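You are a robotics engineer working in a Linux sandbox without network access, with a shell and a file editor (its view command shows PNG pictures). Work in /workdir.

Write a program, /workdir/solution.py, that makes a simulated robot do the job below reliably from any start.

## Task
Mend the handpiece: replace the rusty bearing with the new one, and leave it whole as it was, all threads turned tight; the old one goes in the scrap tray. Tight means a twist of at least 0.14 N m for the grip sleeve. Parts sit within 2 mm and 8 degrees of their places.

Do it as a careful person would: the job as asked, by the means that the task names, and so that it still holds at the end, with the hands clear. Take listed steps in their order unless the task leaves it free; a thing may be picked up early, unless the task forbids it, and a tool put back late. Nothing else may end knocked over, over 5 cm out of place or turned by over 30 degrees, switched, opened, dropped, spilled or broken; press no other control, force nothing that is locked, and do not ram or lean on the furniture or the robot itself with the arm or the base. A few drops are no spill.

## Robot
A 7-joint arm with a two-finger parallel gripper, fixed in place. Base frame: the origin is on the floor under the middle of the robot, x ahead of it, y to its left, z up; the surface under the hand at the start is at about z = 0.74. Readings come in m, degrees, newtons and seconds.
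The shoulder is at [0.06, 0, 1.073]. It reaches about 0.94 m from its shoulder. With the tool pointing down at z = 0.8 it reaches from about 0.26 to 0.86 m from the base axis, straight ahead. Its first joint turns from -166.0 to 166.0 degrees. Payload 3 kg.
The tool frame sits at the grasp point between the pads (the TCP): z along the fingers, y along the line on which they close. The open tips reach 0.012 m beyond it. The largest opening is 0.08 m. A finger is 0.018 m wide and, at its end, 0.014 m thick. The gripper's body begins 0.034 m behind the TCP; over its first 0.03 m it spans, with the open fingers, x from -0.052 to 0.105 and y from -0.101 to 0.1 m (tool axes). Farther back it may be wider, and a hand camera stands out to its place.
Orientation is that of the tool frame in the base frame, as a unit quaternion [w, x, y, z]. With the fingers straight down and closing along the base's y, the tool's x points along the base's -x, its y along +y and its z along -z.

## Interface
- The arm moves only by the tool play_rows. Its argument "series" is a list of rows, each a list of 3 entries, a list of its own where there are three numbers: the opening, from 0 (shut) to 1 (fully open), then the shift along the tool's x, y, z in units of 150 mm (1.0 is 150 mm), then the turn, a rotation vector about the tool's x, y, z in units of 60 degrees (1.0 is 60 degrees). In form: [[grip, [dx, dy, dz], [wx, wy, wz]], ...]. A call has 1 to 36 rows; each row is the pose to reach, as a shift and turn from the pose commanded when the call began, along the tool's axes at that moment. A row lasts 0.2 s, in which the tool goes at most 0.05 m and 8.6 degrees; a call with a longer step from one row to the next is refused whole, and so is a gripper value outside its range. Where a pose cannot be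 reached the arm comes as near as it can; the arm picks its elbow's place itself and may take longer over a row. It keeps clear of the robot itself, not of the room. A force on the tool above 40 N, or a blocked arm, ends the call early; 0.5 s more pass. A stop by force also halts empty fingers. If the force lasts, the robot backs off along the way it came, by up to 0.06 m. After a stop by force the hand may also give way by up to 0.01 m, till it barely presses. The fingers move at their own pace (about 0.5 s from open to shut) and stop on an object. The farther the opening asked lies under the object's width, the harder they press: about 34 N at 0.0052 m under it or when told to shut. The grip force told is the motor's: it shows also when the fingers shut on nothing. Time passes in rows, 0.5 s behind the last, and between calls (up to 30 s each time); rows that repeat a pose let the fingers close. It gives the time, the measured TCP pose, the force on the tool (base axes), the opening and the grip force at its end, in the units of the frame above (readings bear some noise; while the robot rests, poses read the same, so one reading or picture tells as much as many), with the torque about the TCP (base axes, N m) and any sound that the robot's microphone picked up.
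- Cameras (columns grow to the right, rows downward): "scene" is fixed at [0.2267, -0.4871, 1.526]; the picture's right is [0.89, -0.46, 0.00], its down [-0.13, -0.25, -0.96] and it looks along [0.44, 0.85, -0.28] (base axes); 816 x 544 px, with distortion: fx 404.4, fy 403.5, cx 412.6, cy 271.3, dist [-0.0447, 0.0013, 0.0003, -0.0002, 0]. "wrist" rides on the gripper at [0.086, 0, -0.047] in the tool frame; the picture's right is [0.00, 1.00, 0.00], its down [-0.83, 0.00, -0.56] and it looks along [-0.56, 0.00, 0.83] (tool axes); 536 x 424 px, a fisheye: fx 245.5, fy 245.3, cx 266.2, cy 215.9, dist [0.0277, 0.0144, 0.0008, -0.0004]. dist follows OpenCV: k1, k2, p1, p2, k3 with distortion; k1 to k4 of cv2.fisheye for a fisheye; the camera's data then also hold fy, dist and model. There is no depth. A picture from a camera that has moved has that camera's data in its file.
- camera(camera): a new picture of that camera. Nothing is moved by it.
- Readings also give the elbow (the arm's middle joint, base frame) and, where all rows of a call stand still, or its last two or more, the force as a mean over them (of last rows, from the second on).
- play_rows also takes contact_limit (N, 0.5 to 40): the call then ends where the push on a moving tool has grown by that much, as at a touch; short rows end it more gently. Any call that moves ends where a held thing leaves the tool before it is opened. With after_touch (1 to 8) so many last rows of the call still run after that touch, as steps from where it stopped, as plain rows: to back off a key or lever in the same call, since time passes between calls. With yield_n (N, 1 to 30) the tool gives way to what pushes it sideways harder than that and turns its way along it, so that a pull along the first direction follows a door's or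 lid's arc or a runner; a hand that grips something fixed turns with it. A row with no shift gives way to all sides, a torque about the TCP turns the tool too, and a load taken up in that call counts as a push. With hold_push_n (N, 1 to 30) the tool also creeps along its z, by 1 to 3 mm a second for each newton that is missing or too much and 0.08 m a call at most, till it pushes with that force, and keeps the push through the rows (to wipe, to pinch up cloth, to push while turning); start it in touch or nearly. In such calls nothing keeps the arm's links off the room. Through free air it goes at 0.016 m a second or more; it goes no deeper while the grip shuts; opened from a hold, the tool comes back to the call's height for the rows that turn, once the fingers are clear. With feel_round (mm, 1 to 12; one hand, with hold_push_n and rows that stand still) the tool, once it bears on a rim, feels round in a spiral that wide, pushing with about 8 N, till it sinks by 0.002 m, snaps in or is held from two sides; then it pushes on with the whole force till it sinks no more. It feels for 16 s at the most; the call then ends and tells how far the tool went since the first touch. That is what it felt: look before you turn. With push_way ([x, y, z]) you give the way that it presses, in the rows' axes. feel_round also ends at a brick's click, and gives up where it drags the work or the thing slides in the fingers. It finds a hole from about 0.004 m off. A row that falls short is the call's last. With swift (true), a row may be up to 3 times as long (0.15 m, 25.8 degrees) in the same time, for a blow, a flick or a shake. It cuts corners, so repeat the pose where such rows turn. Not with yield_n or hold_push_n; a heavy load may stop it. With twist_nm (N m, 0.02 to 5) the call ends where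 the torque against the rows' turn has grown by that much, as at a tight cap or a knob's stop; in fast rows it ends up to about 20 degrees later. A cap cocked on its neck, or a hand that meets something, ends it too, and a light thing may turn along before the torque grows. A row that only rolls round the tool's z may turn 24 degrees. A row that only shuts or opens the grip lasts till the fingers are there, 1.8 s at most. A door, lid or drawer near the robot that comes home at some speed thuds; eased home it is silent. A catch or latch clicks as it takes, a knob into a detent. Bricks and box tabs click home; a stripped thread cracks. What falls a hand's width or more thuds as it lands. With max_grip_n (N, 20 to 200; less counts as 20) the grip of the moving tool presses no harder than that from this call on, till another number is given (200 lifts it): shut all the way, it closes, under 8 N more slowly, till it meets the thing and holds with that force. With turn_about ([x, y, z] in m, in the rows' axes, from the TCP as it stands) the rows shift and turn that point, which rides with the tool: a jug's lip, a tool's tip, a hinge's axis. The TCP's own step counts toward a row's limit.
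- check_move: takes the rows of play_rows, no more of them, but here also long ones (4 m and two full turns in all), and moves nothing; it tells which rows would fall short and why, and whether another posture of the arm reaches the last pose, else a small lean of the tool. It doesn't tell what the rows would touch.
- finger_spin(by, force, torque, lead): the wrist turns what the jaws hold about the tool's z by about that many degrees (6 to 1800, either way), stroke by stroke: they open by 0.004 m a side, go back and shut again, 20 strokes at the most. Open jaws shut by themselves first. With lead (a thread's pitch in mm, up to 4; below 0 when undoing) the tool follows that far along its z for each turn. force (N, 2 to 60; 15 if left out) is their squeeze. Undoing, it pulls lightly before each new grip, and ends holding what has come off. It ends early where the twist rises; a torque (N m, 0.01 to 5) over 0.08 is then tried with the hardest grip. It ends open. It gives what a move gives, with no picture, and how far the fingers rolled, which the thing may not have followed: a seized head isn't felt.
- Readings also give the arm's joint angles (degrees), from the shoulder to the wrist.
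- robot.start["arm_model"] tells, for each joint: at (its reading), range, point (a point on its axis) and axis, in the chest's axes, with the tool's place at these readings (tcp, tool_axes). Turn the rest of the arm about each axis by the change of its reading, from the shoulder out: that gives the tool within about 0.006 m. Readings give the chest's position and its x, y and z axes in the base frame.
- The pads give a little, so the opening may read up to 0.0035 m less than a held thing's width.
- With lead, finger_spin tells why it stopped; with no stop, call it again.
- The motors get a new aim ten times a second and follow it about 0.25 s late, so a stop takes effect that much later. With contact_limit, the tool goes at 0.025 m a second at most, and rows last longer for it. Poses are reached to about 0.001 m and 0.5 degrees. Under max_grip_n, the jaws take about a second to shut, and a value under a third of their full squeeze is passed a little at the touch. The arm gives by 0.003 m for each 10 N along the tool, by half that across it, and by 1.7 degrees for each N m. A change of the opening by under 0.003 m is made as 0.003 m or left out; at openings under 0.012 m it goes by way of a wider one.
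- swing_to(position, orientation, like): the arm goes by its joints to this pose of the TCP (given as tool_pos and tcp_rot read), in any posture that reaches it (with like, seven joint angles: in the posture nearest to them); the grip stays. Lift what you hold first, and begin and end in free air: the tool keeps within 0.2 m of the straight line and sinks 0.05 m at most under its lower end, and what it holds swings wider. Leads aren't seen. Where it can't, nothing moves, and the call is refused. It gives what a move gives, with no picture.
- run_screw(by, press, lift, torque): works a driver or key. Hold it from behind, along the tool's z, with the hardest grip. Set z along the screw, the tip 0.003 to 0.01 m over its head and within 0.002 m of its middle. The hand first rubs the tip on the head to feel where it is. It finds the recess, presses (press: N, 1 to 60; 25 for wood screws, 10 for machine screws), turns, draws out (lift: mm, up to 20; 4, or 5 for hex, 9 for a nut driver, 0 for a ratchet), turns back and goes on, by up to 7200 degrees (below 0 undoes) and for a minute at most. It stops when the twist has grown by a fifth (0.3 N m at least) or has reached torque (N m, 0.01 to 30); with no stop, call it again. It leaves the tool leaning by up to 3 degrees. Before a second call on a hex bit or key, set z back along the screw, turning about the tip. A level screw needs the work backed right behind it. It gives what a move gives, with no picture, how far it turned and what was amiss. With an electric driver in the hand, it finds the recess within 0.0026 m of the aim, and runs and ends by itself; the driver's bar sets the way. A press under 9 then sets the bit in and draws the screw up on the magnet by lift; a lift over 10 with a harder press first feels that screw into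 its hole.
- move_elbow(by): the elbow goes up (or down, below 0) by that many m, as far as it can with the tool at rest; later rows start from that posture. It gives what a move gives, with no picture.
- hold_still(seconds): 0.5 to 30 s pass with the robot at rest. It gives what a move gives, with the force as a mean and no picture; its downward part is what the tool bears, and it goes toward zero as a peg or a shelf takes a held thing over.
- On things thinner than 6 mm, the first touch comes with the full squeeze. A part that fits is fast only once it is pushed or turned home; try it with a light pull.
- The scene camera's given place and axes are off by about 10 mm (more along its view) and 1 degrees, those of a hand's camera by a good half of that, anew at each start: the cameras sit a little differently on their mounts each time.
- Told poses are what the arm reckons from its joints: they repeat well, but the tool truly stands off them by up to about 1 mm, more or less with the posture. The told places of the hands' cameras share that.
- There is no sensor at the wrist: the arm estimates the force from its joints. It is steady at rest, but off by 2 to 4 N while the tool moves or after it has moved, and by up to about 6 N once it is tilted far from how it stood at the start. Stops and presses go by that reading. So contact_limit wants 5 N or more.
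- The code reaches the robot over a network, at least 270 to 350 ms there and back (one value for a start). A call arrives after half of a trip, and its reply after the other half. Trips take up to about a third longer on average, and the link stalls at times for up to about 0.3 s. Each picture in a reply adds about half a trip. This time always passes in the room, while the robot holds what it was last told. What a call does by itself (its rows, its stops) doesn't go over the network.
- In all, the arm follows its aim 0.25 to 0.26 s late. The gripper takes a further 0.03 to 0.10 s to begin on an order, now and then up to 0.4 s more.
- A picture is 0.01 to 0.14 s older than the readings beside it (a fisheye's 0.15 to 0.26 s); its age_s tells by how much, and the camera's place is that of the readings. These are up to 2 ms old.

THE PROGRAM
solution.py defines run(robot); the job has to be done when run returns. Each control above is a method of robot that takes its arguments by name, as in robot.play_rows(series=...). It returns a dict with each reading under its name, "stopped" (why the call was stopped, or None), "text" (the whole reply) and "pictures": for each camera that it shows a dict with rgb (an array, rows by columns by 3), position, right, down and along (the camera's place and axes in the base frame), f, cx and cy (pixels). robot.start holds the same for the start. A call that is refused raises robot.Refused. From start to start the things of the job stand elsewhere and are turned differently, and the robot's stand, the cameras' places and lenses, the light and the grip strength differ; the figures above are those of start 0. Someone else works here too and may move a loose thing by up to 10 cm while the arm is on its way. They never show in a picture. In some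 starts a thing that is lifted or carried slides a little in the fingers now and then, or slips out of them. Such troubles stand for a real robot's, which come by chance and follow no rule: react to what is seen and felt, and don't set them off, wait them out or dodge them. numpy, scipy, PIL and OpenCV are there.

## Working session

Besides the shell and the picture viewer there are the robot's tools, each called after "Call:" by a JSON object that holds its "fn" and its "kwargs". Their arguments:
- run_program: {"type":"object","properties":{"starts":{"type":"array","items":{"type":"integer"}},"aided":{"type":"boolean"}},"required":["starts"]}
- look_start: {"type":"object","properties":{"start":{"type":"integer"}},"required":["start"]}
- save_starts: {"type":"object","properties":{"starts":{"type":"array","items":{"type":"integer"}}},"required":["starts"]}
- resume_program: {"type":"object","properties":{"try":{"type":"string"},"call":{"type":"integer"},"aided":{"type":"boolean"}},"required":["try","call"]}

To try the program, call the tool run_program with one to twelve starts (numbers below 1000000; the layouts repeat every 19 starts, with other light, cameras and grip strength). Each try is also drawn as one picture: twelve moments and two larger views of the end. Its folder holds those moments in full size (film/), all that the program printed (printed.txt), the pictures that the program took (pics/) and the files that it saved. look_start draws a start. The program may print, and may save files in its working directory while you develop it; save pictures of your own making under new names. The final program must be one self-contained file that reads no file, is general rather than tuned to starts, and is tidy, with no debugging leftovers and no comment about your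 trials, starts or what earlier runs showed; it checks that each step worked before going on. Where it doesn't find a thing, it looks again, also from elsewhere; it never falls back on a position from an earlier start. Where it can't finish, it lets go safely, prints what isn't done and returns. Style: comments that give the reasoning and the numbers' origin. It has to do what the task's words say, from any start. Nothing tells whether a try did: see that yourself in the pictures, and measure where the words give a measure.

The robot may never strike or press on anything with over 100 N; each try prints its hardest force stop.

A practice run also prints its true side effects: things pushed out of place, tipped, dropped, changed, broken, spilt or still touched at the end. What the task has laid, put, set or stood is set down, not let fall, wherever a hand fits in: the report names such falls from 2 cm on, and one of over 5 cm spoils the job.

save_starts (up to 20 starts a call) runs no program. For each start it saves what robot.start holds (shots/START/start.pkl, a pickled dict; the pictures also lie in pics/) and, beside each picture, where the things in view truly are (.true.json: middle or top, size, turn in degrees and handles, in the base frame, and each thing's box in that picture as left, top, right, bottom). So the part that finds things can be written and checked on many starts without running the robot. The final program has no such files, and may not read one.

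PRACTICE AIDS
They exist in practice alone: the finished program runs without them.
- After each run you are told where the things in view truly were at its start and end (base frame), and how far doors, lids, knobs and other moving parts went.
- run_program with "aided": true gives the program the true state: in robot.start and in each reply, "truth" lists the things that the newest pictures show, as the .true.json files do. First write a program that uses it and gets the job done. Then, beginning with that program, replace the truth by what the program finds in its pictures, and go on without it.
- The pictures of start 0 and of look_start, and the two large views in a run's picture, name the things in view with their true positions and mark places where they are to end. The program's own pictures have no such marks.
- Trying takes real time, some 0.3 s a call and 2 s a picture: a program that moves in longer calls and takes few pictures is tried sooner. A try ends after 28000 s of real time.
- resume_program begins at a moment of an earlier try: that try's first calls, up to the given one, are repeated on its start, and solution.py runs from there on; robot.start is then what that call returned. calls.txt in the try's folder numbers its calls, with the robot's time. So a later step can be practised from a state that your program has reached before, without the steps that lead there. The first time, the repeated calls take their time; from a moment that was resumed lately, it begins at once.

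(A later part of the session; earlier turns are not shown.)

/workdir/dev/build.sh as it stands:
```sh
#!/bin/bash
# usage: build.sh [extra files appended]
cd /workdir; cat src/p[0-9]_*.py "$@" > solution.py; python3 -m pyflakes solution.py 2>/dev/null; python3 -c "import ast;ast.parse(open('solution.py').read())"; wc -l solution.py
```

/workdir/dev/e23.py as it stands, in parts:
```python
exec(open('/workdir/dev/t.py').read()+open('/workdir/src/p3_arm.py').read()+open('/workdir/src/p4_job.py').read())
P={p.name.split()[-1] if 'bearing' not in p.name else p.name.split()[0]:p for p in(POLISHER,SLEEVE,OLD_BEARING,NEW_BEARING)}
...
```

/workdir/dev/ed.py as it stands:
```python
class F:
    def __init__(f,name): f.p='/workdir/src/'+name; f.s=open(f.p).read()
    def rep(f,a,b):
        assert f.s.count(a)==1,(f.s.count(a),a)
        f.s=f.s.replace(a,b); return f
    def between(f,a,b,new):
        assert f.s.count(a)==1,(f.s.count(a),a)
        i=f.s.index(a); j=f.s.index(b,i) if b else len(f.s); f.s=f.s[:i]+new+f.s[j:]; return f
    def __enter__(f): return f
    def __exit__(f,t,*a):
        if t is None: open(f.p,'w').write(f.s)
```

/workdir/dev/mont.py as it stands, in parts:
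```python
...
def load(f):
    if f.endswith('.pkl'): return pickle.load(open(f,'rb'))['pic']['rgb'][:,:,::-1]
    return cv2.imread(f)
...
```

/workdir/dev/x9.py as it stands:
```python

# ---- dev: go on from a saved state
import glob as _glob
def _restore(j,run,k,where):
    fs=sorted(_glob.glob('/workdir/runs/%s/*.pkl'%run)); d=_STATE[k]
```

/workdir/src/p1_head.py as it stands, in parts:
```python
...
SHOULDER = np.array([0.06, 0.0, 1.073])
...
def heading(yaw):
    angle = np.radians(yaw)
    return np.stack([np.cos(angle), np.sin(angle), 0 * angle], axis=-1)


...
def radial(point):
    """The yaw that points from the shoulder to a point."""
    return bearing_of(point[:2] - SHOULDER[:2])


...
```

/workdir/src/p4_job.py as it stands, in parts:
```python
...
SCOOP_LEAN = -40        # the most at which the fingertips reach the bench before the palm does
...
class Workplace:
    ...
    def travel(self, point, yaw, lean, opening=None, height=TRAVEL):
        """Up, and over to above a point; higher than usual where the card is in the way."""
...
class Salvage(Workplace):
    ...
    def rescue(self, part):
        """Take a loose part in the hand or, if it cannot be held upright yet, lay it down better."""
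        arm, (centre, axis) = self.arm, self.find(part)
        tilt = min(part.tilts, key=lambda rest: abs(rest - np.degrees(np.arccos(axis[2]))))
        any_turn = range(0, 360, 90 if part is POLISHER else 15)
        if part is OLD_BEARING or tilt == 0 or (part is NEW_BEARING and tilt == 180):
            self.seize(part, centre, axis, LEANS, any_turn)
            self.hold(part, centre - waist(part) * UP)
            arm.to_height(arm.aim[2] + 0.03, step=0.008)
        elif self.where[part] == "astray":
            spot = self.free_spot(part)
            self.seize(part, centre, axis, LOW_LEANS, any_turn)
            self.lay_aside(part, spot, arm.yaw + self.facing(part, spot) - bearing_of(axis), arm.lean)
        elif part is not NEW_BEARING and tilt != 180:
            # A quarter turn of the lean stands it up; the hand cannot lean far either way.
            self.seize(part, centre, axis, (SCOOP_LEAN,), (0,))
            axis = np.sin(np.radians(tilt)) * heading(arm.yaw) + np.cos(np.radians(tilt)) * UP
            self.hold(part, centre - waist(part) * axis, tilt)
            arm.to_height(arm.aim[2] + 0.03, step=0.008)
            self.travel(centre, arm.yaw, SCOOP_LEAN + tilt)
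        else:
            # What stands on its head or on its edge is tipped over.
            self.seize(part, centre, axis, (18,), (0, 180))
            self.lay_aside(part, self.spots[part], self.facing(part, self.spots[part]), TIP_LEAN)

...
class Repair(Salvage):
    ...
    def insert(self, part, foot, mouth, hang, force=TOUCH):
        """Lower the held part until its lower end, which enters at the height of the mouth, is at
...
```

```bash
cd /workdir && grep -n -A45 "take/rescue/travel" runs/061_start81/log.txt | cut -c1-200 | sed -n 1,64p
```

```text
76: 360.1 take/rescue/travel play [0.2242, 0.45, 0.9402] y-4 l40 F [3.5, 0.6, -3.5] T 0.01 w 0.0258 40.4 J3 9   
77: 365.2 take/rescue/travel play [0.2203, 0.4508, 0.9402] y-5 l48 F [0.1, 2.0, 0.6] T -0.17 w 0.0258 41.2 J3 96   
78- 366.4 bring/park/look_from_above play [0.2204, 0.4508, 0.9402] y-5 l48 F [0.1, 1.9, 0.5] T -0.16 w 0.0258 40.7 J3 96   
79-   pic 014_bring-park-look_from_above [('grip s', [0.224, 0.451, 0.937], 8)]
80-     > stance grip sleeve [0.2279 0.6997 0.7815] [30.12 44.73 56.  ]
81- 368.2 park/approach/travel play [0.2208, 0.4529, 0.9403] y-4 l48 F [-1.4, 1.3, -0.6] T -0.16 w 0.0258 41.4 J3 96   
82- 369.4 bring/park/look_from_above play [0.2208, 0.4529, 0.9403] y-4 l48 F [-1.5, 1.4, -0.5] T -0.16 w 0.0258 40.6 J3 96   
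83-   pic 015_bring-park-look_from_above [('grip s', [0.224, 0.453, 0.937], 8)]
84-     > stance grip sleeve [0.2279 0.6997 0.7815] [20.94 44.73 47.54]
85- 373.0 park/approach/travel play [0.228, 0.6996, 0.9402] y45 l47 F [-0.1, 0.9, -0.9] T -0.01 w 0.0258 40.7 J3 134   
86-   pic 016_bring-park-approach [('grip s', [0.231, 0.701, 0.937], 8)]
87-     > track board True [2.462000e-01 6.812000e-01 3.147688e+02] [2.457000e-01 6.827000e-01 3.147353e+02] 0.64
88- 375.4 bring/park/approach play [0.2273, 0.7014, 0.8272] y45 l47 F [-0.1, 1.0, -2.0] T 0.0 w 0.0258 40.9 J3 130   
89-   pic 017_bring-park-approach [('grip s', [0.23, 0.704, 0.824], 8)]
90- 377.6 bring/park/insert play [0.2251, 0.6989, 0.8055] y45 l47 F [1.7, 1.7, 0.7] T -0.03 w 0.0258 41.4 J3 130   
91- 380.0 bring/park/insert play [0.2255, 0.6996, 0.783] y45 l47 F [-1.4, 0.6, -0.7] T -0.12 w 0.0258 40.9 J3 129 6 row 8: touch; the commanded pose now lies on the row's line, 
92- 381.5 bring/park/release play [0.2255, 0.6996, 0.783] y45 l47 F [-1.2, 0.5, -1.0] T -0.11 w 0.0416 0.0 J3 129   
93- 383.6 bring/park play [0.2255, 0.6992, 0.8472] y45 l47 F [-0.3, -0.3, -0.4] T -0.06 w 0.0416 0.0 J3 130   
94-   pic 018_bring-park 
95-     > is_seated ['grip sleeve'] True
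96-     > shared_lean ['rusty bearing'] 0
97-     > stance rusty bearing [0.3587 0.5709 0.869 ] [ 0.   44.73  0.  ]
98- 386.1 take_off/over_home/travel play [0.2255, 0.6994, 0.9402] y45 l47 F [0.3, -0.6, -1.0] T 0.03 w 0.0416 0.1 J3 133   
99- 388.4 take_off/over_home/travel play [0.3579, 0.5708, 0.9401] y45 l0 F [1.9, 0.3, -1.0] T 0.0 w 0.0297 0.1 J3 155   
100-   pic 019_bring-take-take_off 
101-     > is_home ['rusty bearing'] True
102- 390.5 bring/take/take_off play [0.3585, 0.5707, 0.883] y45 l0 F [-0.3, -1.2, 2.0] T 0.0 w 0.0297 0.1 J3 147   
103- 392.1 take/take_off/close_on play [0.3593, 0.571, 0.8692] y45 l0 F [0.4, -0.8, 1.4] T 0.03 w 0.0297 0.0 J3 143 8  
104- 393.6 close_on/grip/try_grip play [0.359, 0.5712, 0.8692] y45 l0 F [-0.1, 0.9, 1.2] T 0.07 w 0.0161 41.4 J3 143   
105- 395.7 bring/take/take_off play [0.3585, 0.5707, 0.905] y45 l0 F [0.2, -0.9, -0.7] T -0.13 w 0.0161 40.4 J3 140   
106-     > stance rusty bearing [0.3807 0.3996 0.755 ] [  1.25 124.73   0.  ]
107- 397.5 scrap/approach/travel play [0.3586, 0.571, 0.9402] y45 l0 F [0.6, 0.3, 0.8] T -0.16 w 0.0161 41.0 J3 138   
108- 400.8 scrap/approach/travel play [0.3806, 0.3996, 0.9397] y-235 l0 F [0.9, -0.3, 0.3] T -0.08 w 0.0161 41.0 J3 138   
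109-   pic 020_bring-scrap-approach [('rusty ', [0.381, 0.399, 0.932], 0)]
110- 403.4 bring/scrap/approach play [0.3811, 0.4004, 0.8] y-236 l0 F [0.0, 0.0, -0.4] T -0.07 w 0.0161 40.9 J3 145   
111-   pic 021_bring-scrap-approach [('rusty ', [0.382, 0.4, 0.792], 0)]
112- 405.3 bring/scrap play [0.3814, 0.3996, 0.7684] y-236 l0 F [0.2, 0.0, 0.8] T 0.0 w 0.0161 41.2 J3 147   
113- 408.7 bring/scrap play [0.3816, 0.4003, 0.756] y-236 l0 F [1.0, 1.7, -1.5] T -0.01 w 0.0161 41.5 J3 146 6 row 12: touch; the commanded pose now lies on the row's line 
114- 409.9 bring/scrap play [0.3814, 0.3999, 0.7575] y-236 l0 F [1.3, 0.7, -1.5] T -0.09 w 0.0161 40.7 J3 145   
115- 411.4 bring/scrap/release play [0.3815, 0.3998, 0.7576] y-236 l0 F [1.0, -0.5, -0.9] T 0.0 w 0.0299 0.0 J3 146   
116- 413.1 bring/scrap play [0.3817, 0.3995, 0.7772] y-236 l0 F [1.2, -0.2, 1.4] T -0.09 w 0.0299 0.0 J3 143   
117- 414.5 bring/scrap/try_grip play [0.3816, 0.3996, 0.7773] y-236 l0 F [1.2, -0.2, 1.4] T -0.09 w 0.0 32.1 J3 143   
118- 416.0 scrap/try_grip/release play [0.3816, 0.3996, 0.7773] y-236 l0 F [1.1, -0.3, 1.5] T -0.09 w 0.0299 0.2 J3 143   
119- 418.5 bring/scrap/look_from_above play [0.3817, 0.3991, 0.94] y-235 l0 F [1.4, 0.0, -0.2] T 0.0 w 0.0299 0.0 J3 115   
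120-   pic 022_bring-scrap-look_from_above 
121-     > is_seated ['rusty bearing'] True
122-     > shared_lean ['new bearing'] 0
```

View /workdir/runs/061_start81/film.png

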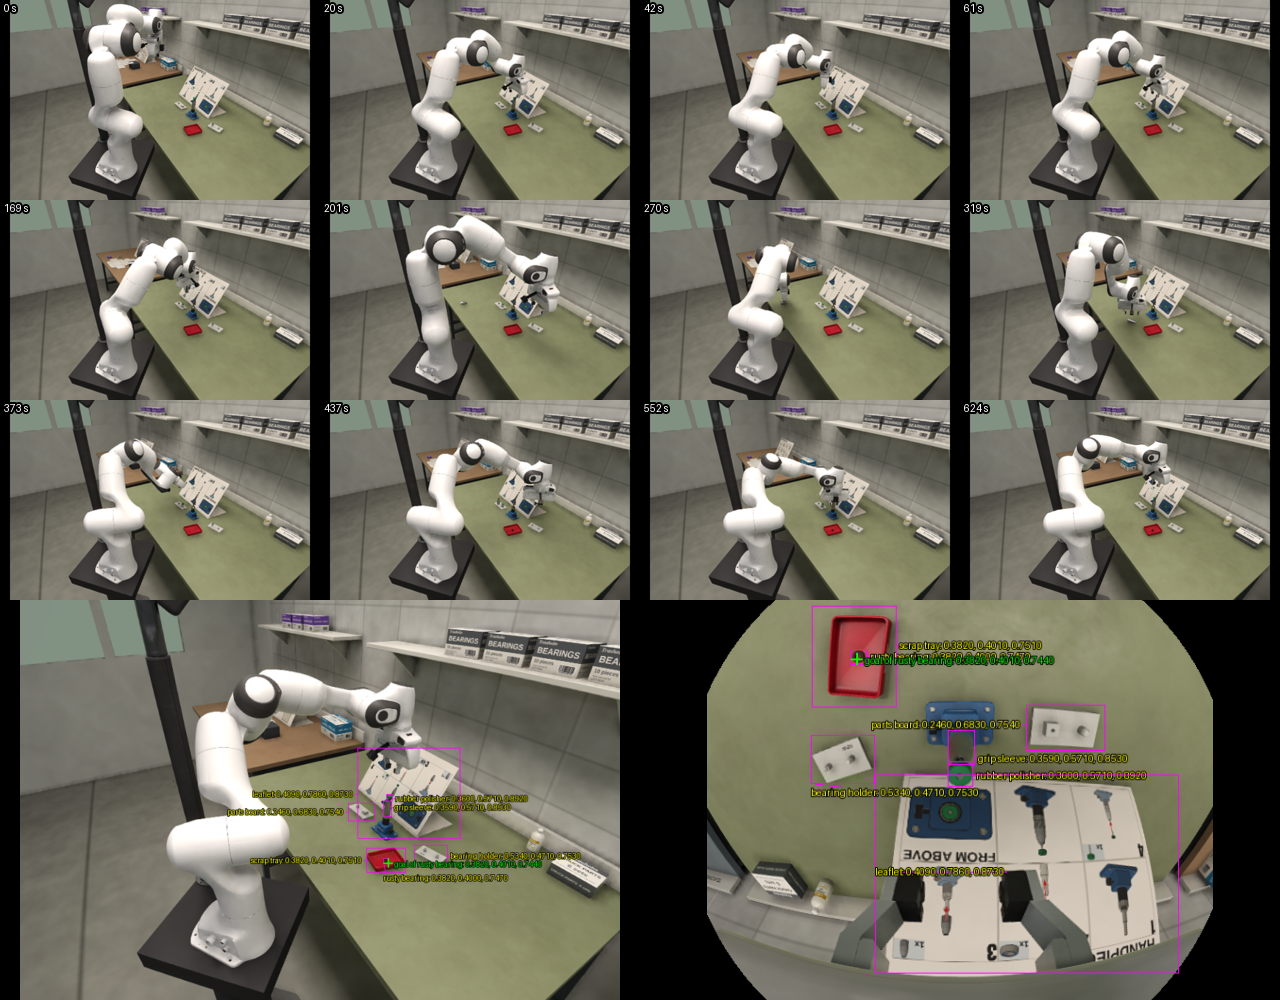

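```bash
cd /workdir && python3 - <<'E'
import glob,pickle
for f in sorted(glob.glob('runs/061_start81/*.pkl'))[10:]:
    r=pickle.load(open(f,'rb'))['reading']; print(f[17:50],r['joint angles'],r['elbow'])
E
grep -h "take/rescue/travel" runs/*/log.txt | cut -c1-140 | awk '{print $4,$5,$6,$7,$8,$(NF-1),$NF}' | grep -v "l40\|l39\|l41" | head -50
```

```text
010_find-_insp2-inspect.pkl [58.6, 47.6, 47.4, 104.7, -46.1, 49.0, -92.2] [0.1492, 0.2629, 1.2449]
011_find-_insp2-inspect.pkl [57.0, 15.5, 12.4, 141.4, -7.8, 23.5, 65.2] [0.1328, 0.1459, 1.356]
012_find-_insp2-inspect.pkl [57.6, 15.6, 11.8, 141.3, -7.2, 23.7, -25.1] [0.1329, 0.1461, 1.356]
013_find-_insp2-inspect.pkl [58.0, 15.5, 11.5, 141.4, -6.8, 23.5, -115.5] [0.1321, 0.1462, 1.3559]
014_bring-park-look_from_above.pk [-14.0, -25.1, 96.2, 142.6, -38.0, 38.6, 118.9] [-0.0579, 0.1139, 1.3551]
015_bring-park-look_from_above.pk [-14.5, -25.2, 96.5, 142.4, -38.1, 38.2, 118.6] [-0.0581, 0.115, 1.355]
016_bring-park-approach.pkl [-63.8, -38.4, 134.0, 109.8, -45.5, 3.9, 86.2] [0.0072, 0.2432, 1.2851]
017_bring-park-approach.pkl [-62.2, -57.4, 130.3, 104.9, -42.6, -5.8, 96.7] [-0.022, 0.2901, 1.199]
018_bring-park.pkl [-61.4, -54.1, 130.2, 106.9, -41.2, -4.8, 93.4] [-0.0222, 0.2819, 1.215]
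019_bring-take-take_off.pkl [-95.4, -26.7, 155.3, 104.4, 14.2, 51.8, 8.5] [0.1141, 0.2049, 1.3211]
020_bring-scrap-approach.pkl [-87.0, -6.6, 138.3, 133.7, 6.3, 41.7, -77.8] [0.1101, 0.1, 1.3801]
021_bring-scrap-approach.pkl [-89.9, -29.6, 145.1, 131.8, 36.3, 28.3, -98.6] [0.1068, 0.2152, 1.314]
022_bring-scrap-look_from_above.p [-63.7, -11.7, 114.8, 133.4, 16.1, 42.6, -85.0] [0.0839, 0.1208, 1.375]
023_take-pick_up-approach.pkl [-88.6, -41.1, 126.1, 98.3, 37.8, 60.3, -70.0] [0.1209, 0.2458, 1.2789]
024_take-pick_up-approach.pkl [-94.6, -52.1, 135.5, 97.9, 46.3, 49.9, -74.4] [0.1408, 0.2799, 1.221]
025_bring-take-pick_up.pkl [-96.1, -55.7, 137.6, 96.4, 48.7, 47.9, -75.4] [0.1471, 0.2879, 1.2011]
026_bring-fit.pkl [-66.0, -43.9, 118.1, 101.9, 43.7, 62.2, -8.7] [0.0259, 0.2549, 1.2739]
027_bring-fit.pkl [-66.1, -43.7, 118.3, 101.8, 43.3, 62.1, -8.0] [0.0271, 0.2549, 1.2752]
028_take-pick_up-approach.pkl [-62.4, -57.0, 118.7, 79.8, 50.4, 72.3, 48.0] [-0.0089, 0.288, 1.2121]
029_take-pick_up-approach.pkl [-65.5, -64.8, 125.8, 80.4, 55.2, 62.9, 46.1] [-0.006, 0.307, 1.164]
030_bring-take-pick_up.pkl [-66.5, -67.9, 127.4, 79.2, 57.1, 60.8, 45.8] [-0.0039, 0.3118, 1.1461]
031_bring-fit.pkl [-66.1, -43.7, 118.2, 102.1, 43.7, 61.8, -8.1] [0.0261, 0.2551, 1.275]
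032_bring-fit.pkl [-65.5, -44.2, 117.5, 102.1, 44.3, 62.0, -8.9] [0.0239, 0.2561, 1.2732]
033_tighten-run_down.pkl [-70.5, -49.8, 125.6, 102.3, 48.6, 55.2, -73.1] [0.0332, 0.2789, 1.241]
034_take-pick_up-approach.pkl [-58.8, -59.2, 110.4, 87.4, 56.7, 73.7, 39.7] [-0.0221, 0.2849, 1.2099]
035_take-pick_up-approach.pkl [-61.7, -67.1, 118.1, 87.8, 63.3, 65.0, 37.4] [-0.0209, 0.304, 1.1601]
036_bring-take-pick_up.pkl [-63.0, -69.9, 120.3, 86.7, 65.2, 62.8, 37.1] [-0.0181, 0.309, 1.1431]
037_bring-fit-look_from_above.pkl [-58.8, -59.2, 110.5, 87.5, 56.7, 73.7, 39.6] [-0.0221, 0.2851, 1.21]
038_bring-fit.pkl [-62.2, -50.3, 111.1, 101.1, 51.5, 66.8, -12.0] [0.0059, 0.2681, 1.252]
039_bring-fit.pkl [-62.2, -50.3, 111.1, 101.1, 51.4, 66.7, -11.9] [0.0058, 0.2679, 1.2519]
040_press_polisher.pkl [-62.2, -50.3, 111.2, 101.2, 51.5, 66.7, -11.9] [0.0058, 0.2679, 1.2519]
041_.pkl [-59.8, -45.5, 105.2, 97.5, 45.9, 73.9, -9.1] [0.008, 0.2479, 1.2791]
[0.3154, 0.3585, 0.9397] y77 l56 J3 -20
[0.4441, 0.1018, 0.94] y4 l56 J3 -90
[0.5453, 0.4328, 0.9402] y-15 l56 J3 -78
[0.2203, 0.4508, 0.9402] y-5 l48 J3 96
```

```bash
cd /workdir && python3 - <<'E'
import sys; sys.path.insert(0,'dev')
from ed import F
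with F('p4_job.py') as f:
    f.rep('''            self.travel(centre, arm.yaw, SCOOP_LEAN + tilt)
''','''            # Facing outwards at a fair distance, the wrist's joints allow that much lean.
            self.travel(SHOULDER + 0.64 * heading(radial(centre)), radial(centre), SCOOP_LEAN + tilt)
''')
E
dev/build.sh dev/debug.py dev/x9.py
```

```text
1678 solution.py
```

Call:
{"fn": "resume_program", "kwargs": {"try": "059_start81", "call": 47, "aided": true}}

```text
start 81: the program ran to its end; ended at 3063 s after 1781 calls; force stops 1, the hardest at 40 N; side effects: motor sleeve is still touched; picture: runs/062_start81/film.png
truly, at the start (base frame, m): new bearing middle [0.513, 0.483, 0.765], turned -31.0 degrees; grip sleeve middle [0.359, 0.571, 0.853], turned -45.0 degrees; rubber polisher middle [0.359, 0.571, 0.892], turned -45.0 degrees; scrap tray top [0.381, 0.4, 0.744], turned -146.0 degrees
truly, at the end (base frame, m): new bearing middle [0.359, 0.572, 0.861], turned -53.0 degrees; grip sleeve middle [0.359, 0.571, 0.924], turned -120.0 degrees; rubber polisher middle [0.268, 0.664, 0.768], turned -97.0 degrees; rusty bearing middle [0.381, 0.4, 0.747], turned 103.0 degrees; scrap tray top [0.381, 0.4, 0.744], turned -146.0 degrees; parts board middle [0.247, 0.684, 0.754], turned -45.0 degrees; leaflet middle [0.409, 0.786, 0.873], turned -48.0 degrees; scrap tray middle [0.381, 0.4, 0.751], turned -146.0 degrees; bearing holder middle [0.534, 0.471, 0.753], turned -31.0 degrees
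  truth [([-0.065, 0.626, 0.753], 96)]
  truth [([0.221, 0.451, 0.753], 96)]
now hand
take off the grip sleeve
grip sleeve: the board could not be measured
grip sleeve: the board could not be measured
grip sleeve: the board could not be measured
grip sleeve: the grip sleeve slipped out of the fingers
  truth [([0.076, 0.757, 0.753], 96)]
scrap the rusty bearing
rusty bearing: the rusty bearing slipped out of the fingers
  truth [([0.37, 0.478, 0.743], 0)]
fit the new bearing
put on the grip sleeve
  truth [([0.219, 0.452, 0.753], 96)]
grip sleeve: the grip sleeve slipped out of the fingers
  truth [([0.088, 0.401, 0.753], 96)]
  truth []
grip sleeve: it would not go into its place
grip sleeve: it would not go into its place
grip sleeve: it would not go into its place
grip sleeve: it would not go into its place
grip sleeve: it would not go into its place
grip sleeve: it would not go into its place
grip sleeve: it would not go into its place
grip sleeve: it would not go into its place
grip sleeve: it would not go into its place
grip sleeve: it would not go into its place
grip sleeve: it would not go into its place
grip sleeve: it would not go into its place
grip sleeve: it would not go into its place
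grip sleeve: it would not go into its place
grip sleeve: it would not go into its place
grip sleeve: it would not go into its place
grip sleeve: it would not go into its place
grip sleeve: it would not go into its place
grip sleeve: it would not go into its place
grip sleeve: the arm fell short of a pose
grip sleeve: it would not go into its place
grip sleeve: it would not go into its place
grip sleeve: it would not go into its place
grip sleeve: it would not go into its place
Traceback (most recent call last):
  File "solution.py", line 1656, in run
    try: _plain_run(r)
         ~~~~~~~~~~^^^
  File "solution.py", line 1676, in _plain_run
    for name,step in j.steps()[2:]: print(name); step()
                                                 ~~~~^^
  File "solution.py", line 1570, in <lambda>
    ("put on the grip sleeve", lambda: self.bring(SLEEVE, ("home",))),
                                       ~~~~~~~~~~^^^^^^^^^^^^^^^^^^^
  File "solution.py", line 1308, in bring
    raise Setback(f"the {part.name} could not be moved")
<run_path>.Setback: the grip sleeve could not be moved
```

```bash
cd /workdir && grep -n -A62 "take/rescue/travel" runs/062_start81/log.txt | cut -c1-210 | sed -n 1,70p
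```

```text
76: 357.6 take/rescue/travel play [0.2242, 0.4502, 0.9399] y-5 l40 F [1.2, -0.1, -3.1] T -0.09 w 0.0258 40.4 J3 9   
77: 364.1 take/rescue/travel play [0.2748, 0.6034, 0.9392] y70 l56 F [1.6, 1.1, -3.7] T -0.02 w 0.0258 40.9 J3 67   
78- 365.4 bring/park/look_from_above play [0.2741, 0.6035, 0.94] y70 l56 F [1.4, 0.0, -5.1] T 0.08 w 0.0258 40.8 J3 68   
79-   pic 014_bring-park-look_from_above [('grip s', [0.276, 0.606, 0.936], 0)]
80-     > stance grip sleeve [0.2283 0.6999 0.7815] [30.12 44.73 56.  ]
81- 367.9 park/approach/travel play [0.2279, 0.7, 0.9399] y45 l56 F [-1.9, 1.4, -2.6] T -0.29 w 0.0258 40.7 J3 66   
82-   pic 015_bring-park-approach [('grip s', [0.231, 0.702, 0.936], 0)]
83-     > track board False [2.466000e-01 6.815000e-01 3.147956e+02] [2.466000e-01 6.815000e-01 3.147956e+02] 0.0
84-     > identify ['board'] None
85- 370.8 hunt/lookouts/travel play [0.2288, 0.7005, 1.0198] y45 l56 F [0.6, 1.6, -1.4] T -0.09 w 0.0258 41.1 J3 73   
86- 373.3 hunt/lookouts/travel play [0.3371, 0.5498, 1.0201] y45 l56 F [1.9, 1.3, 0.8] T 0.04 w 0.0258 40.7 J3 86   
87-   pic 016_approach-hunt-lookouts [('grip s', [0.34, 0.552, 1.016], 0)]
88-     > identify ['board'] None
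89- 376.6 hunt/lookouts/travel play [0.4359, 0.4219, 1.0202] y25 l56 F [0.1, 1.7, -1.6] T -0.28 w 0.0258 41.1 J3 97   
90-   pic 017_approach-hunt-lookouts [('grip s', [0.44, 0.423, 1.016], 0)]
91-     > identify ['board'] None
92- 380.7 hunt/lookouts/travel play [0.2107, 0.6499, 1.0197] y65 l56 F [0.6, 2.0, -2.4] T -0.11 w 0.0258 40.8 J3 78   
93-   pic 018_approach-hunt-lookouts [('grip s', [0.213, 0.653, 1.016], 0)]
94-     > identify ['board'] None
95- 384.4 hunt/lookouts/travel play [0.2168, 0.4302, 1.02] y45 l56 F [-1.1, 0.3, -0.9] T -0.16 w 0.0258 40.6 J3 118   
96-   pic 019_approach-hunt-lookouts [('grip s', [0.22, 0.433, 1.016], 0)]
97-     > identify ['board'] [  0.2468   0.6844 134.9502]
98-     > stance grip sleeve [0.2284 0.7028 0.7815] [30.12 44.73 56.  ]
99- 388.6 park/approach/travel play [0.2281, 0.7026, 0.9395] y45 l56 F [-1.0, 1.3, -2.0] T -0.11 w 0.0258 41.5 J3 68   
100-   pic 020_bring-park-approach [('grip s', [0.232, 0.705, 0.936], 0)]
101-     > track board False [2.468000e-01 6.844000e-01 3.149502e+02] [2.468000e-01 6.844000e-01 3.149502e+02] 0.0
102-     > identify ['board'] None
103- 391.4 hunt/lookouts/travel play [0.2283, 0.7028, 1.0199] y45 l56 F [-0.5, 2.5, -0.2] T -0.14 w 0.0258 41.3 J3 75   
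104- 393.8 hunt/lookouts/travel play [0.3374, 0.5494, 1.0199] y45 l56 F [-0.4, 0.0, -1.9] T -0.14 w 0.0258 40.8 J3 87   
105-   pic 021_approach-hunt-lookouts [('grip s', [0.34, 0.552, 1.016], 0)]
106-     > identify ['board'] None
107- 397.1 hunt/lookouts/travel play [0.4358, 0.4217, 1.0201] y25 l56 F [-0.4, 0.2, 2.1] T -0.06 w 0.0258 41.1 J3 97   
108-   pic 022_approach-hunt-lookouts [('grip s', [0.439, 0.423, 1.016], 0)]
109-     > identify ['board'] None
110- 401.3 hunt/lookouts/travel play [0.2105, 0.6498, 1.0197] y65 l56 F [0.5, 1.2, -2.6] T -0.04 w 0.0258 40.8 J3 80   
111-   pic 023_approach-hunt-lookouts [('grip s', [0.213, 0.653, 1.016], 0)]
112-     > identify ['board'] None
113- 404.9 hunt/lookouts/travel play [0.2161, 0.4304, 1.0206] y45 l56 F [-0.6, 0.5, 1.5] T -0.09 w 0.0258 41.0 J3 116   
114-   pic 024_approach-hunt-lookouts [('grip s', [0.219, 0.433, 1.017], 0)]
115-     > identify ['board'] [  0.2469   0.6838 134.8972]
116-     > stance grip sleeve [0.2285 0.7022 0.7815] [30.12 44.73 56.  ]
117- 409.1 park/approach/travel play [0.2284, 0.7019, 0.9396] y45 l56 F [-1.3, 0.4, -2.5] T -0.29 w 0.0255 41.3 J3 68   
118-   pic 025_bring-park-approach [('grip s', [0.232, 0.705, 0.936], 0)]
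119-     > track board False [2.469000e-01 6.838000e-01 3.148972e+02] [2.469000e-01 6.838000e-01 3.148972e+02] 0.0
120-     > identify ['board'] None
121- 411.9 hunt/lookouts/travel play [0.229, 0.7024, 1.0201] y45 l56 F [0.1, 0.9, 0.0] T -0.08 w 0.0255 41.1 J3 75   
122- 414.3 hunt/lookouts/travel play [0.3374, 0.5493, 1.02] y45 l56 F [0.0, 0.8, -1.9] T -0.09 w 0.0255 41.2 J3 88   
123-   pic 026_approach-hunt-lookouts [('grip s', [0.341, 0.552, 1.016], 0)]
124-     > identify ['board'] None
125- 417.6 hunt/lookouts/travel play [0.4358, 0.4221, 1.0203] y25 l56 F [-1.4, -2.2, 0.5] T 0.05 w 0.0253 41.0 J3 97   
126-   pic 027_approach-hunt-lookouts [('grip s', [0.441, 0.424, 1.017], 0)]
127-     > identify ['board'] None
128- 421.7 hunt/lookouts/travel play [0.2104, 0.6499, 1.0202] y64 l56 F [-0.2, 2.0, -0.8] T -0.22 w 0.0253 40.9 J3 80   
129-   pic 028_approach-hunt-lookouts [('grip s', [0.213, 0.654, 1.016], 0)]
130-     > identify ['board'] None
131- 425.4 hunt/lookouts/travel play [0.2167, 0.4301, 1.0203] y44 l56 F [-0.9, 0.7, -1.7] T -0.12 w 0.0253 41.0 J3 116   
132-   pic 029_approach-hunt-lookouts [('grip s', [0.221, 0.434, 1.016], 0)]
133-     > identify ['board'] [  0.2466   0.6845 134.8403]
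134-     > stance grip sleeve [0.2283 0.703  0.7815] [30.12 44.73 56.  ]
135- 429.5 park/approach/travel play [0.2285, 0.7026, 0.9392] y44 l56 F [-0.3, 2.7, -0.6] T -0.26 w 0.0253 41.0 J3 68   
136-   pic 030_bring-park-approach [('grip s', [0.233, 0.706, 0.935], 0)]
137-     > track board False [2.466000e-01 6.845000e-01 3.148403e+02] [2.466000e-01 6.845000e-01 3.148403e+02] 0.0
138-     > identify ['board'] None
139- 432.3 hunt/lookouts/travel play [0.2284, 0.7038, 1.0201] y44 l56 F [-0.1, -0.4, -1.7] T -0.08 w 0.0253 40.5 J3 75   
--
607:1101.1 take/rescue/travel play [0.2213, 0.4518, 0.9399] y-5 l40 F [3.8, 0.4, -4.7] T -0.07 w 0.0253 41.0 J3 50   
608:1103.8 take/rescue/travel play [0.2499, 0.538, 0.9398] y38 l14 F [0.3, -1.1, -0.4] T 0.07 w 0.0 31.2 J3 40  row 10: the held thing left the tool; the commanded pose is  ['heard: thud']
609-1105.0 bring/let_go play [0.25, 0.538, 0.9399] y38 l14 F [0.1, -1.1, -0.6] T 0.07 w 0.0299 0.1 J3 40   
610-     > stance grip sleeve [0.3587 0.5709 0.8595] [ 0.   44.73  0.  ]
611-1106.8 whereabouts/over_home/travel play [0.3594, 0.5704, 0.9392] y45 l0 F [1.6, -2.1, -1.0] T 0.04 w 0.0421 0.0 J3 40   
```

```bash
cd /workdir && n=$(grep -n "take/rescue/travel" runs/062_start81/log.txt | tail -1 | cut -d: -f1); sed -n "$((n-32)),$((n+26))p" runs/062_start81/log.txt | cut -c1-210; grep -n "left the tool\|passed its" runs/062_start81/log.txt | cut -c1-200
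```

```text
1029.8 fit/over_home/travel play [0.3585, 0.5705, 0.9402] y45 l0 F [0.4, -0.4, 0.1] T -0.02 w 0.0156 41.3 J3 50   
   pic 142_bring-fit [('new be', [0.36, 0.571, 0.94], 1)]
1032.4 bring/fit/insert play [0.3586, 0.5708, 0.8999] y45 l0 F [1.4, -2.1, -0.4] T 0.12 w 0.0156 41.7 J3 47   
1035.8 bring/fit/insert play [0.3586, 0.5712, 0.8615] y45 l0 F [0.5, -0.4, 1.5] T 0.01 w 0.0154 41.3 J3 44 6 row 12: touch; the commanded pose now lies on the row's line 
1037.2 bring/fit/release play [0.3586, 0.5712, 0.8615] y45 l0 F [0.7, -0.1, 0.6] T 0.01 w 0.0322 0.0 J3 44   
     > stance new bearing [0.3587 0.5709 0.862 ] [ 0.   44.73  0.  ]
1039.2 fit/over_home/travel play [0.3588, 0.571, 0.9404] y45 l0 F [-1.5, -1.0, -0.8] T -0.02 w 0.0322 0.1 J3 48   
1040.4 fit/over_home/travel play [0.3588, 0.571, 0.94] y45 l0 F [-1.4, -0.9, -0.7] T -0.02 w 0.0322 0.0 J3 48   
   pic 143_bring-fit 
     > is_home ['new bearing'] True
1043.2 _insp2/inspect/travel play [0.2188, 0.4502, 0.9402] y11 l0 F [1.6, -0.3, 0.5] T -0.07 w 0.08 0.1 J3 63   
1048.8 find/_insp2/inspect play [0.2186, 0.4503, 0.8298] y11 l0 F [1.1, -3.5, -0.8] T 0.15 w 0.08 0.0 J3 43 12  
   pic 144_find-_insp2-inspect 
1051.3 _insp2/inspect/travel play [0.2184, 0.4505, 0.9403] y11 l0 F [0.3, -0.4, -2.1] T 0.03 w 0.08 0.1 J3 65   
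1054.8 _insp2/inspect/travel play [0.2189, 0.451, 0.9395] y-259 l0 F [1.8, -2.5, 0.8] T -0.02 w 0.08 0.1 J3 61   
1060.2 find/_insp2/inspect play [0.2183, 0.451, 0.8301] y-259 l0 F [1.3, -1.7, 0.2] T -0.05 w 0.08 0.0 J3 45 12  
   pic 145_find-_insp2-inspect 
1062.8 _insp2/inspect/travel play [0.2189, 0.4512, 0.9401] y-259 l0 F [1.8, -0.1, -1.2] T 0.0 w 0.08 0.1 J3 65   
1066.3 _insp2/inspect/travel play [0.2191, 0.4516, 0.9404] y-169 l0 F [0.6, -1.5, -1.0] T -0.05 w 0.08 0.0 J3 62   
1071.9 find/_insp2/inspect play [0.2186, 0.4509, 0.8303] y-170 l0 F [0.6, -0.3, -0.8] T 0.03 w 0.08 0.1 J3 45 12  
   pic 146_find-_insp2-inspect 
     > fit_part ['grip sleeve'] (0.4, array([0.2179, 0.4521, 0.7533]), 'tilt', 96, 'az', -5)
     > fit_part ['grip sleeve'] (0.4, array([0.2179, 0.452 , 0.7535]), 'tilt', 96, 'az', -5)
     > fit_part ['grip sleeve'] (0.4, array([0.2179, 0.452 , 0.7535]), 'tilt', 96, 'az', -5)
1077.1 rescue/seize/travel play [0.2184, 0.4516, 0.9404] y-170 l0 F [1.6, -1.8, -1.0] T 0.0 w 0.08 0.1 J3 68   
1081.6 rescue/seize/travel play [0.2209, 0.4516, 0.9405] y49 l29 F [0.8, -0.9, -2.3] T -0.05 w 0.038 0.0 J3 52   
1084.0 rescue/seize/travel play [0.2222, 0.4515, 0.9401] y-5 l40 F [2.7, -1.9, -3.5] T -0.09 w 0.038 0.0 J3 50   
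1092.0 take/rescue/seize play [0.2216, 0.4517, 0.7987] y-5 l40 F [2.5, -1.1, -5.2] T 0.04 w 0.038 0.1 J3 41 8  
1095.3 take/rescue/seize play [0.222, 0.4518, 0.7558] y-5 l40 F [2.4, -1.7, -3.4] T -0.07 w 0.038 0.1 J3 38 8  
1096.8 seize/grip/try_grip play [0.2219, 0.4517, 0.7557] y-5 l40 F [2.3, -1.7, -3.5] T -0.07 w 0.0253 40.7 J3 38   
1098.6 bring/take/rescue play [0.2217, 0.4516, 0.7861] y-5 l40 F [2.1, -1.2, -4.8] T -0.03 w 0.0253 40.4 J3 40   
1101.1 take/rescue/travel play [0.2213, 0.4518, 0.9399] y-5 l40 F [3.8, 0.4, -4.7] T -0.07 w 0.0253 41.0 J3 50   
1103.8 take/rescue/travel play [0.2499, 0.538, 0.9398] y38 l14 F [0.3, -1.1, -0.4] T 0.07 w 0.0 31.2 J3 40  row 10: the held thing left the tool; the commanded pose is  ['heard: thud']
1105.0 bring/let_go play [0.25, 0.538, 0.9399] y38 l14 F [0.1, -1.1, -0.6] T 0.07 w 0.0299 0.1 J3 40   
     > stance grip sleeve [0.3587 0.5709 0.8595] [ 0.   44.73  0.  ]
1106.8 whereabouts/over_home/travel play [0.3594, 0.5704, 0.9392] y45 l0 F [1.6, -2.1, -1.0] T 0.04 w 0.0421 0.0 J3 40   
   pic 147_bring-whereabouts 
     > is_home ['grip sleeve'] False
     > stance grip sleeve [0.2275 0.7032 0.7815] [0.4  4.73 0.  ]
1110.6 whereabouts/approach/travel play [0.2273, 0.7036, 0.9402] y5 l0 F [0.4, -1.0, -0.6] T 0.04 w 0.0421 0.0 J3 30   
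   pic 148_bring-whereabouts-approach 
     > track holder True [  0.5336   0.4713 329.5244] [  0.5326   0.4698 329.3221] 0.81
     > track board True [2.459000e-01 6.849000e-01 3.151489e+02] [2.467000e-01 6.831000e-01 3.150698e+02] 0.86
1113.1 bring/whereabouts/approach play [0.2284, 0.702, 0.8265] y5 l0 F [3.2, -1.6, -1.0] T 0.19 w 0.0421 0.2 J3 28   
   pic 149_bring-whereabouts-approach 
     > is_seated ['grip sleeve'] False
     > whereabouts ['grip sleeve'] astray
1116.5 find/revisit/travel play [0.2284, 0.7012, 1.0402] y5 l0 F [2.7, -0.9, -2.3] T 0.06 w 0.0421 0.1 J3 32   
1118.7 find/revisit/travel play [0.3326, 0.5484, 1.0396] y45 l0 F [0.1, -0.5, 0.3] T -0.01 w 0.08 0.1 J3 42   
   pic 150_rescue-find-revisit 
     > track tray True [ 0.3794  0.4013 33.6325] [ 0.3811  0.3996 33.4379] 1.0
1121.8 find/revisit/travel play [0.3543, 0.5674, 0.9703] y-261 l0 F [1.0, -1.4, -0.5] T 0.04 w 0.08 0.0 J3 47   
   pic 151_rescue-find-revisit 
1126.2 find/revisit/travel play [0.3546, 0.5681, 0.97] y-11 l0 F [-1.4, -2.2, -0.5] T 0.01 w 0.08 0.0 J3 28   
   pic 152_rescue-find-revisit 
1129.2 find/revisit/travel play [0.409, 0.4681, 0.9595] y34 l0 F [1.6, -2.6, 0.4] T 0.05 w 0.08 0.1 J3 33   
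   pic 153_rescue-find-revisit 
1132.2 find/revisit/travel play [0.2624, 0.6196, 0.9597] y59 l0 F [1.5, -0.6, 0.5] T -0.08 w 0.08 0.1 J3 39   
   pic 154_rescue-find-revisit 
416: 747.1 hunt/lookouts/travel play [0.2723, 0.6403, 1.0201] y45 l56 F [-0.3, 2.7, 1.3] T -0.11 w 0.0 32.3 J3 80  row 3: the held thing left the tool; the commanded pose is n ['heard: thud']
496: 897.0 scrap/approach/travel play [0.3726, 0.4613, 0.9398] y-264 l0 F [-0.1, 0.3, -1.5] T 0.05 w 0.0 29.6 J3 63  row 8: the held thing left the tool; the commanded pose is n ['heard: thud']
608:1103.8 take/rescue/travel play [0.2499, 0.538, 0.9398] y38 l14 F [0.3, -1.1, -0.4] T 0.07 w 0.0 31.2 J3 40  row 10: the held thing left the tool; the commanded pose is  ['heard: thud']
1981:2991.6 bring/fit/insert play [0.3583, 0.5704, 0.9093] y45 l6 F [0.6, -0.6, -0.3] T -0.09 w 0.0253 41.0 J3 20 6 row 4: the force on the tool passed its limit at 40 N (the r 
```

```bash
cd /workdir && sed -n 640,720p runs/062_start81/log.txt | cut -c1-200
```

```text
1144.0 find/revisit/travel play [0.038, 0.5208, 1.0393] y-268 l0 F [0.7, -0.3, -0.1] T -0.02 w 0.08 0.0 J3 57   
   pic 157_rescue-find-revisit 
     > fit_part ['grip sleeve'] (0.06, array([0.5379, 0.4739, 0.7631]), 'tilt', 96, 'az', 157)
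     > fit_part ['grip sleeve'] (0.32, array([0.0877, 0.4007, 0.7531]), 'tilt', 96, 'az', 47)
     > fit_part ['grip sleeve'] (0.34, array([0.0774, 0.3853, 0.7694]), 'tilt', 5, 'az', 154)
     > fit_part ['grip sleeve'] (0.23, array([0.2671, 0.6605, 0.7806]), 'tilt', 36, 'az', -83)
1158.0 _insp2/inspect/travel play [0.0774, 0.3852, 0.94] y27 l0 F [1.2, 0.6, -0.6] T 0.05 w 0.08 0.1 J3 56   
1163.5 find/_insp2/inspect play [0.0773, 0.386, 0.8301] y28 l0 F [1.7, -0.6, -0.3] T 0.18 w 0.08 0.0 J3 58 12  
   pic 158_find-_insp2-inspect 
1166.2 _insp2/inspect/travel play [0.077, 0.3851, 0.9404] y28 l0 F [1.0, -0.6, -1.3] T -0.09 w 0.08 0.1 J3 55   
1169.6 _insp2/inspect/travel play [0.077, 0.3858, 0.9398] y-243 l0 F [2.4, -0.1, -3.0] T 0.07 w 0.08 0.1 J3 38   
1175.1 find/_insp2/inspect play [0.0775, 0.3857, 0.83] y-243 l0 F [2.0, -1.1, -1.0] T 0.11 w 0.08 0.0 J3 38 12  
   pic 159_find-_insp2-inspect 
1177.7 _insp2/inspect/travel play [0.0774, 0.3856, 0.9396] y-243 l0 F [2.4, -1.7, 0.4] T 0.06 w 0.08 0.0 J3 42   
1181.2 _insp2/inspect/travel play [0.0778, 0.3855, 0.9398] y-152 l0 F [0.1, -1.1, -1.3] T 0.12 w 0.08 0.0 J3 26   
1186.7 find/_insp2/inspect play [0.077, 0.3853, 0.8296] y-153 l0 F [2.2, -1.7, -0.4] T -0.03 w 0.08 0.0 J3 26 12  
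   pic 160_find-_insp2-inspect 
     > fit_part ['grip sleeve'] (0.36, array([0.0875, 0.4009, 0.7531]), 'tilt', 96, 'az', 46)
     > fit_part ['grip sleeve'] (0.36, array([0.0876, 0.4009, 0.7531]), 'tilt', 96, 'az', 46)
     > fit_part ['grip sleeve'] (0.36, array([0.0876, 0.4009, 0.7531]), 'tilt', 96, 'az', 46)
     > fit_part ['grip sleeve'] (0.18, array([0.0428, 0.348 , 0.7531]), 'tilt', 96, 'az', -44)
1195.5 rescue/seize/travel play [0.0773, 0.3852, 0.9401] y-153 l0 F [1.6, -1.4, 0.3] T -0.03 w 0.08 0.1 J3 27   
1199.9 rescue/seize/travel play [0.0862, 0.3987, 0.9396] y69 l0 F [2.2, -1.6, -0.4] T -0.05 w 0.038 0.0 J3 52   
1201.6 rescue/seize/travel play [0.0878, 0.401, 0.94] y46 l0 F [-0.1, -2.6, -1.1] T 0.13 w 0.038 0.1 J3 56   
1209.7 take/rescue/seize play [0.0871, 0.401, 0.7969] y46 l0 F [-0.8, -1.6, 1.3] T 0.11 w 0.038 0.0 J3 40 8  
1212.9 take/rescue/seize play [0.0874, 0.4009, 0.7532] y46 l0 F [1.0, -1.7, 0.7] T 0.15 w 0.038 0.0 J3 27 8  
1214.4 seize/grip/try_grip play [0.0875, 0.4009, 0.7532] y46 l0 F [1.0, -1.6, 0.8] T 0.16 w 0.0255 41.1 J3 27   
     > stance grip sleeve [0.2187 0.4509 0.77  ] [ 10.43  -5.27 -55.  ]
1216.3 take/rescue/lay_aside play [0.0876, 0.4005, 0.7828] y46 l0 F [1.2, 0.6, -1.8] T 0.09 w 0.0255 40.6 J3 35   
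1218.9 rescue/lay_aside/travel play [0.0878, 0.401, 0.9403] y46 l0 F [0.0, -2.5, 0.0] T 0.06 w 0.0255 40.8 J3 60   
1221.3 rescue/lay_aside/travel play [0.2188, 0.4513, 0.9404] y-5 l0 F [1.5, -1.5, -2.0] T 0.05 w 0.0255 41.0 J3 88   
1223.8 take/rescue/lay_aside play [0.219, 0.4502, 0.8093] y-5 l0 F [2.0, -2.2, -1.1] T 0.03 w 0.0255 41.2 J3 134   
1225.7 take/rescue/lay_aside play [0.2186, 0.4511, 0.7999] y-5 l0 F [2.5, 0.0, 1.9] T -0.04 w 0.0255 40.8 J3 136 6 row 5: touch; the commanded pose now lies on the row's line, 
1227.0 take/rescue/lay_aside play [0.2187, 0.4513, 0.8011] y-5 l0 F [1.6, 0.2, 0.3] T -0.04 w 0.0255 40.3 J3 136   
1228.4 rescue/lay_aside/release play [0.2187, 0.4513, 0.801] y-5 l0 F [1.8, 0.1, 0.7] T -0.04 w 0.0315 0.0 J3 136   
1230.2 take/rescue/lay_aside hold [0.2187, 0.4513, 0.801] y-5 l0 F [1.7, 0.2, 0.6] T -0.05 w 0.0315 0.1 J3 136   
1231.7 take/rescue/lay_aside play [0.2187, 0.4508, 0.8096] y-5 l0 F [2.2, -1.0, 0.2] T 0.04 w 0.0315 0.1 J3 134   
1233.9 _insp2/inspect/travel play [0.2187, 0.4511, 0.9401] y-5 l0 F [1.6, -0.2, -0.3] T 0.06 w 0.0315 0.0 J3 88   
1235.4 _insp2/inspect/travel play [0.2188, 0.4512, 0.9402] y10 l0 F [2.4, -0.9, 0.3] T -0.03 w 0.0796 0.0 J3 87   
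1241.1 find/_insp2/inspect play [0.2188, 0.4508, 0.8299] y10 l0 F [2.3, -0.2, -1.9] T 0.07 w 0.0796 0.1 J3 48 12  
   pic 161_find-_insp2-inspect 
1243.6 _insp2/inspect/travel play [0.2191, 0.4509, 0.9403] y10 l0 F [1.9, -0.9, -0.7] T 0.02 w 0.0796 0.0 J3 82   
1247.1 _insp2/inspect/travel play [0.2187, 0.451, 0.9397] y-259 l0 F [0.9, -1.6, -1.3] T -0.04 w 0.0796 0.1 J3 75   
1252.5 find/_insp2/inspect play [0.2187, 0.4506, 0.83] y-259 l0 F [0.5, -0.2, 0.4] T 0.07 w 0.0796 0.1 J3 48 12  
   pic 162_find-_insp2-inspect 
1255.1 _insp2/inspect/travel play [0.2185, 0.4507, 0.94] y-259 l0 F [1.9, -0.6, -1.3] T -0.11 w 0.0796 0.1 J3 78   
1258.5 _insp2/inspect/travel play [0.2188, 0.4508, 0.9397] y-170 l0 F [0.2, -0.5, -1.0] T 0.05 w 0.0796 0.1 J3 72   
1264.0 find/_insp2/inspect play [0.2189, 0.4508, 0.83] y-170 l0 F [1.8, -0.3, -2.7] T 0.09 w 0.0796 0.1 J3 47 12  
   pic 163_find-_insp2-inspect 
     > fit_part ['grip sleeve'] (0.29, array([0.2245, 0.4505, 0.7771]), 'tilt', 4, 'az', -58)
     > fit_part ['grip sleeve'] (0.16, array([0.2161, 0.4742, 0.7531]), 'tilt', 96, 'az', 111)
     > fit_part ['grip sleeve'] (0.18, array([0.1979, 0.4402, 0.7531]), 'tilt', 96, 'az', -158)
     > fit_part ['grip sleeve'] (0.18, array([0.2376, 0.45  , 0.7686]), 'tilt', 96, 'az', 3)
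1273.7 rescue/seize/travel play [0.2189, 0.4504, 0.9398] y-170 l0 F [1.6, -0.5, -1.5] T 0.05 w 0.0796 0.0 J3 75   
1278.4 rescue/seize/travel play [0.2247, 0.4503, 0.9398] y47 l0 F [0.3, -0.6, 0.5] T 0.12 w 0.0375 0.0 J3 74   
1286.5 take/rescue/seize play [0.2244, 0.4504, 0.797] y48 l0 F [0.8, -2.3, -1.3] T 0.18 w 0.0375 0.0 J3 41 8  
1288.5 take/rescue/seize play [0.2247, 0.4506, 0.7771] y48 l0 F [0.6, -1.8, 0.5] T -0.05 w 0.0375 0.1 J3 38 8  
1289.9 seize/grip/try_grip play [0.2248, 0.4506, 0.7771] y48 l0 F [0.6, -1.6, 0.6] T -0.05 w 0.0265 40.6 J3 38   
1291.8 bring/take/rescue play [0.2246, 0.4505, 0.8074] y48 l0 F [0.0, -1.1, -0.8] T -0.13 w 0.0265 41.1 J3 44   
     > stance grip sleeve [0.3587 0.5709 0.8595] [ 0.   44.73  0.  ]
1294.3 fit/over_home/travel play [0.2244, 0.45, 0.9399] y48 l0 F [0.5, -1.2, -2.0] T -0.02 w 0.0265 41.3 J3 82   
1296.8 fit/over_home/travel play [0.3593, 0.571, 0.9394] y45 l0 F [2.6, -1.2, 2.1] T 0.06 w 0.0265 41.1 J3 50   
   pic 164_bring-fit [('grip s', [0.359, 0.57, 0.931], 180)]
     > sleeve_sag [] 0.006199999999999981
1298.7 bring/fit/insert play [0.3589, 0.5709, 0.9269] y45 l0 F [1.7, -0.7, -1.0] T 0.05 w 0.0265 40.8 J3 49   
1301.3 bring/fit/insert play [0.3592, 0.5717, 0.902] y45 l0 F [1.1, -1.1, 0.1] T -0.04 w 0.0265 41.3 J3 47 6 row 9: touch; the commanded pose now lies on the row's line, 
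1302.6 bring/fit/insert play [0.3593, 0.5717, 0.902] y45 l0 F [-0.1, -2.1, -0.7] T 0.1 w 0.0265 41.0 J3 46 6 row 2: touch; the commanded pose now lies on the row's line, 
1303.9 bring/fit/insert play [0.3593, 0.5715, 0.9057] y45 l0 F [1.1, -0.9, 0.2] T -0.03 w 0.0265 41.5 J3 47   
1305.1 bring/fit/insert play [0.3588, 0.5712, 0.9056] y45 l0 F [1.9, 2.6, 0.2] T -0.02 w 0.0265 41.0 J3 47   
1306.6 bring/fit/insert play [0.3586, 0.5714, 0.9017] y45 l0 F [1.3, -1.8, 1.4] T -0.01 w 0.0265 41.4 J3 46 6 row 4: touch; the commanded pose now lies on the row's line, 
1308.0 bring/fit/insert play [0.3587, 0.5714, 0.9017] y45 l0 F [1.6, -1.3, -0.1] T -0.03 w 0.0265 40.9 J3 46 6 row 3: touch; the commanded pose now lies on the row's line, 
1309.3 bring/fit/insert play [0.3588, 0.5713, 0.9049] y45 l0 F [0.3, 2.8, -3.1] T 0.04 w 0.0265 40.4 J3 46   
1310.6 bring/fit/insert play [0.3595, 0.5716, 0.9057] y45 l0 F [-1.3, -0.8, -1.8] T 0.04 w 0.0265 40.8 J3 46   
1312.1 bring/fit/insert play [0.3595, 0.5717, 0.9017] y45 l0 F [0.9, -2.0, 0.4] T -0.08 w 0.0265 40.9 J3 46 6 row 3: touch; the commanded pose now lies on the row's line, 
1313.4 bring/fit/insert play [0.3595, 0.5717, 0.9017] y45 l0 F [0.5, -2.2, 1.2] T -0.05 w 0.0265 40.9 J3 46 6 row 2: touch; the commanded pose now lies on the row's line, 
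1314.7 bring/fit/insert play [0.3595, 0.5716, 0.9055] y45 l0 F [2.1, -0.2, 0.6] T 0.03 w 0.0265 40.7 J3 46   
1316.0 bring/fit/insert play [0.3584, 0.5714, 0.9054] y45 l0 F [2.0, -0.1, 1.1] T 0.04 w 0.0265 41.1 J3 46   
1317.5 bring/fit/insert play [0.359, 0.5717, 0.9014] y45 l0 F [2.0, -1.5, 2.9] T 0.1 w 0.0265 40.7 J3 46 6 row 4: touch; the commanded pose now lies on the row's line, 
1318.8 bring/fit/insert play [0.3589, 0.5716, 0.9014] y45 l0 F [1.9, -1.8, 2.6] T 0.04 w 0.0262 41.1 J3 46 6 row 2: touch; the commanded pose now lies on the row's line, 
1320.1 bring/fit/insert play [0.3586, 0.5715, 0.9052] y45 l0 F [1.7, -2.0, 1.0] T 0.02 w 0.0262 40.8 J3 46   
1321.4 bring/fit/insert play [0.3591, 0.5713, 0.9052] y45 l0 F [0.3, 1.5, 0.5] T 0.03 w 0.0262 41.3 J3 46   
```

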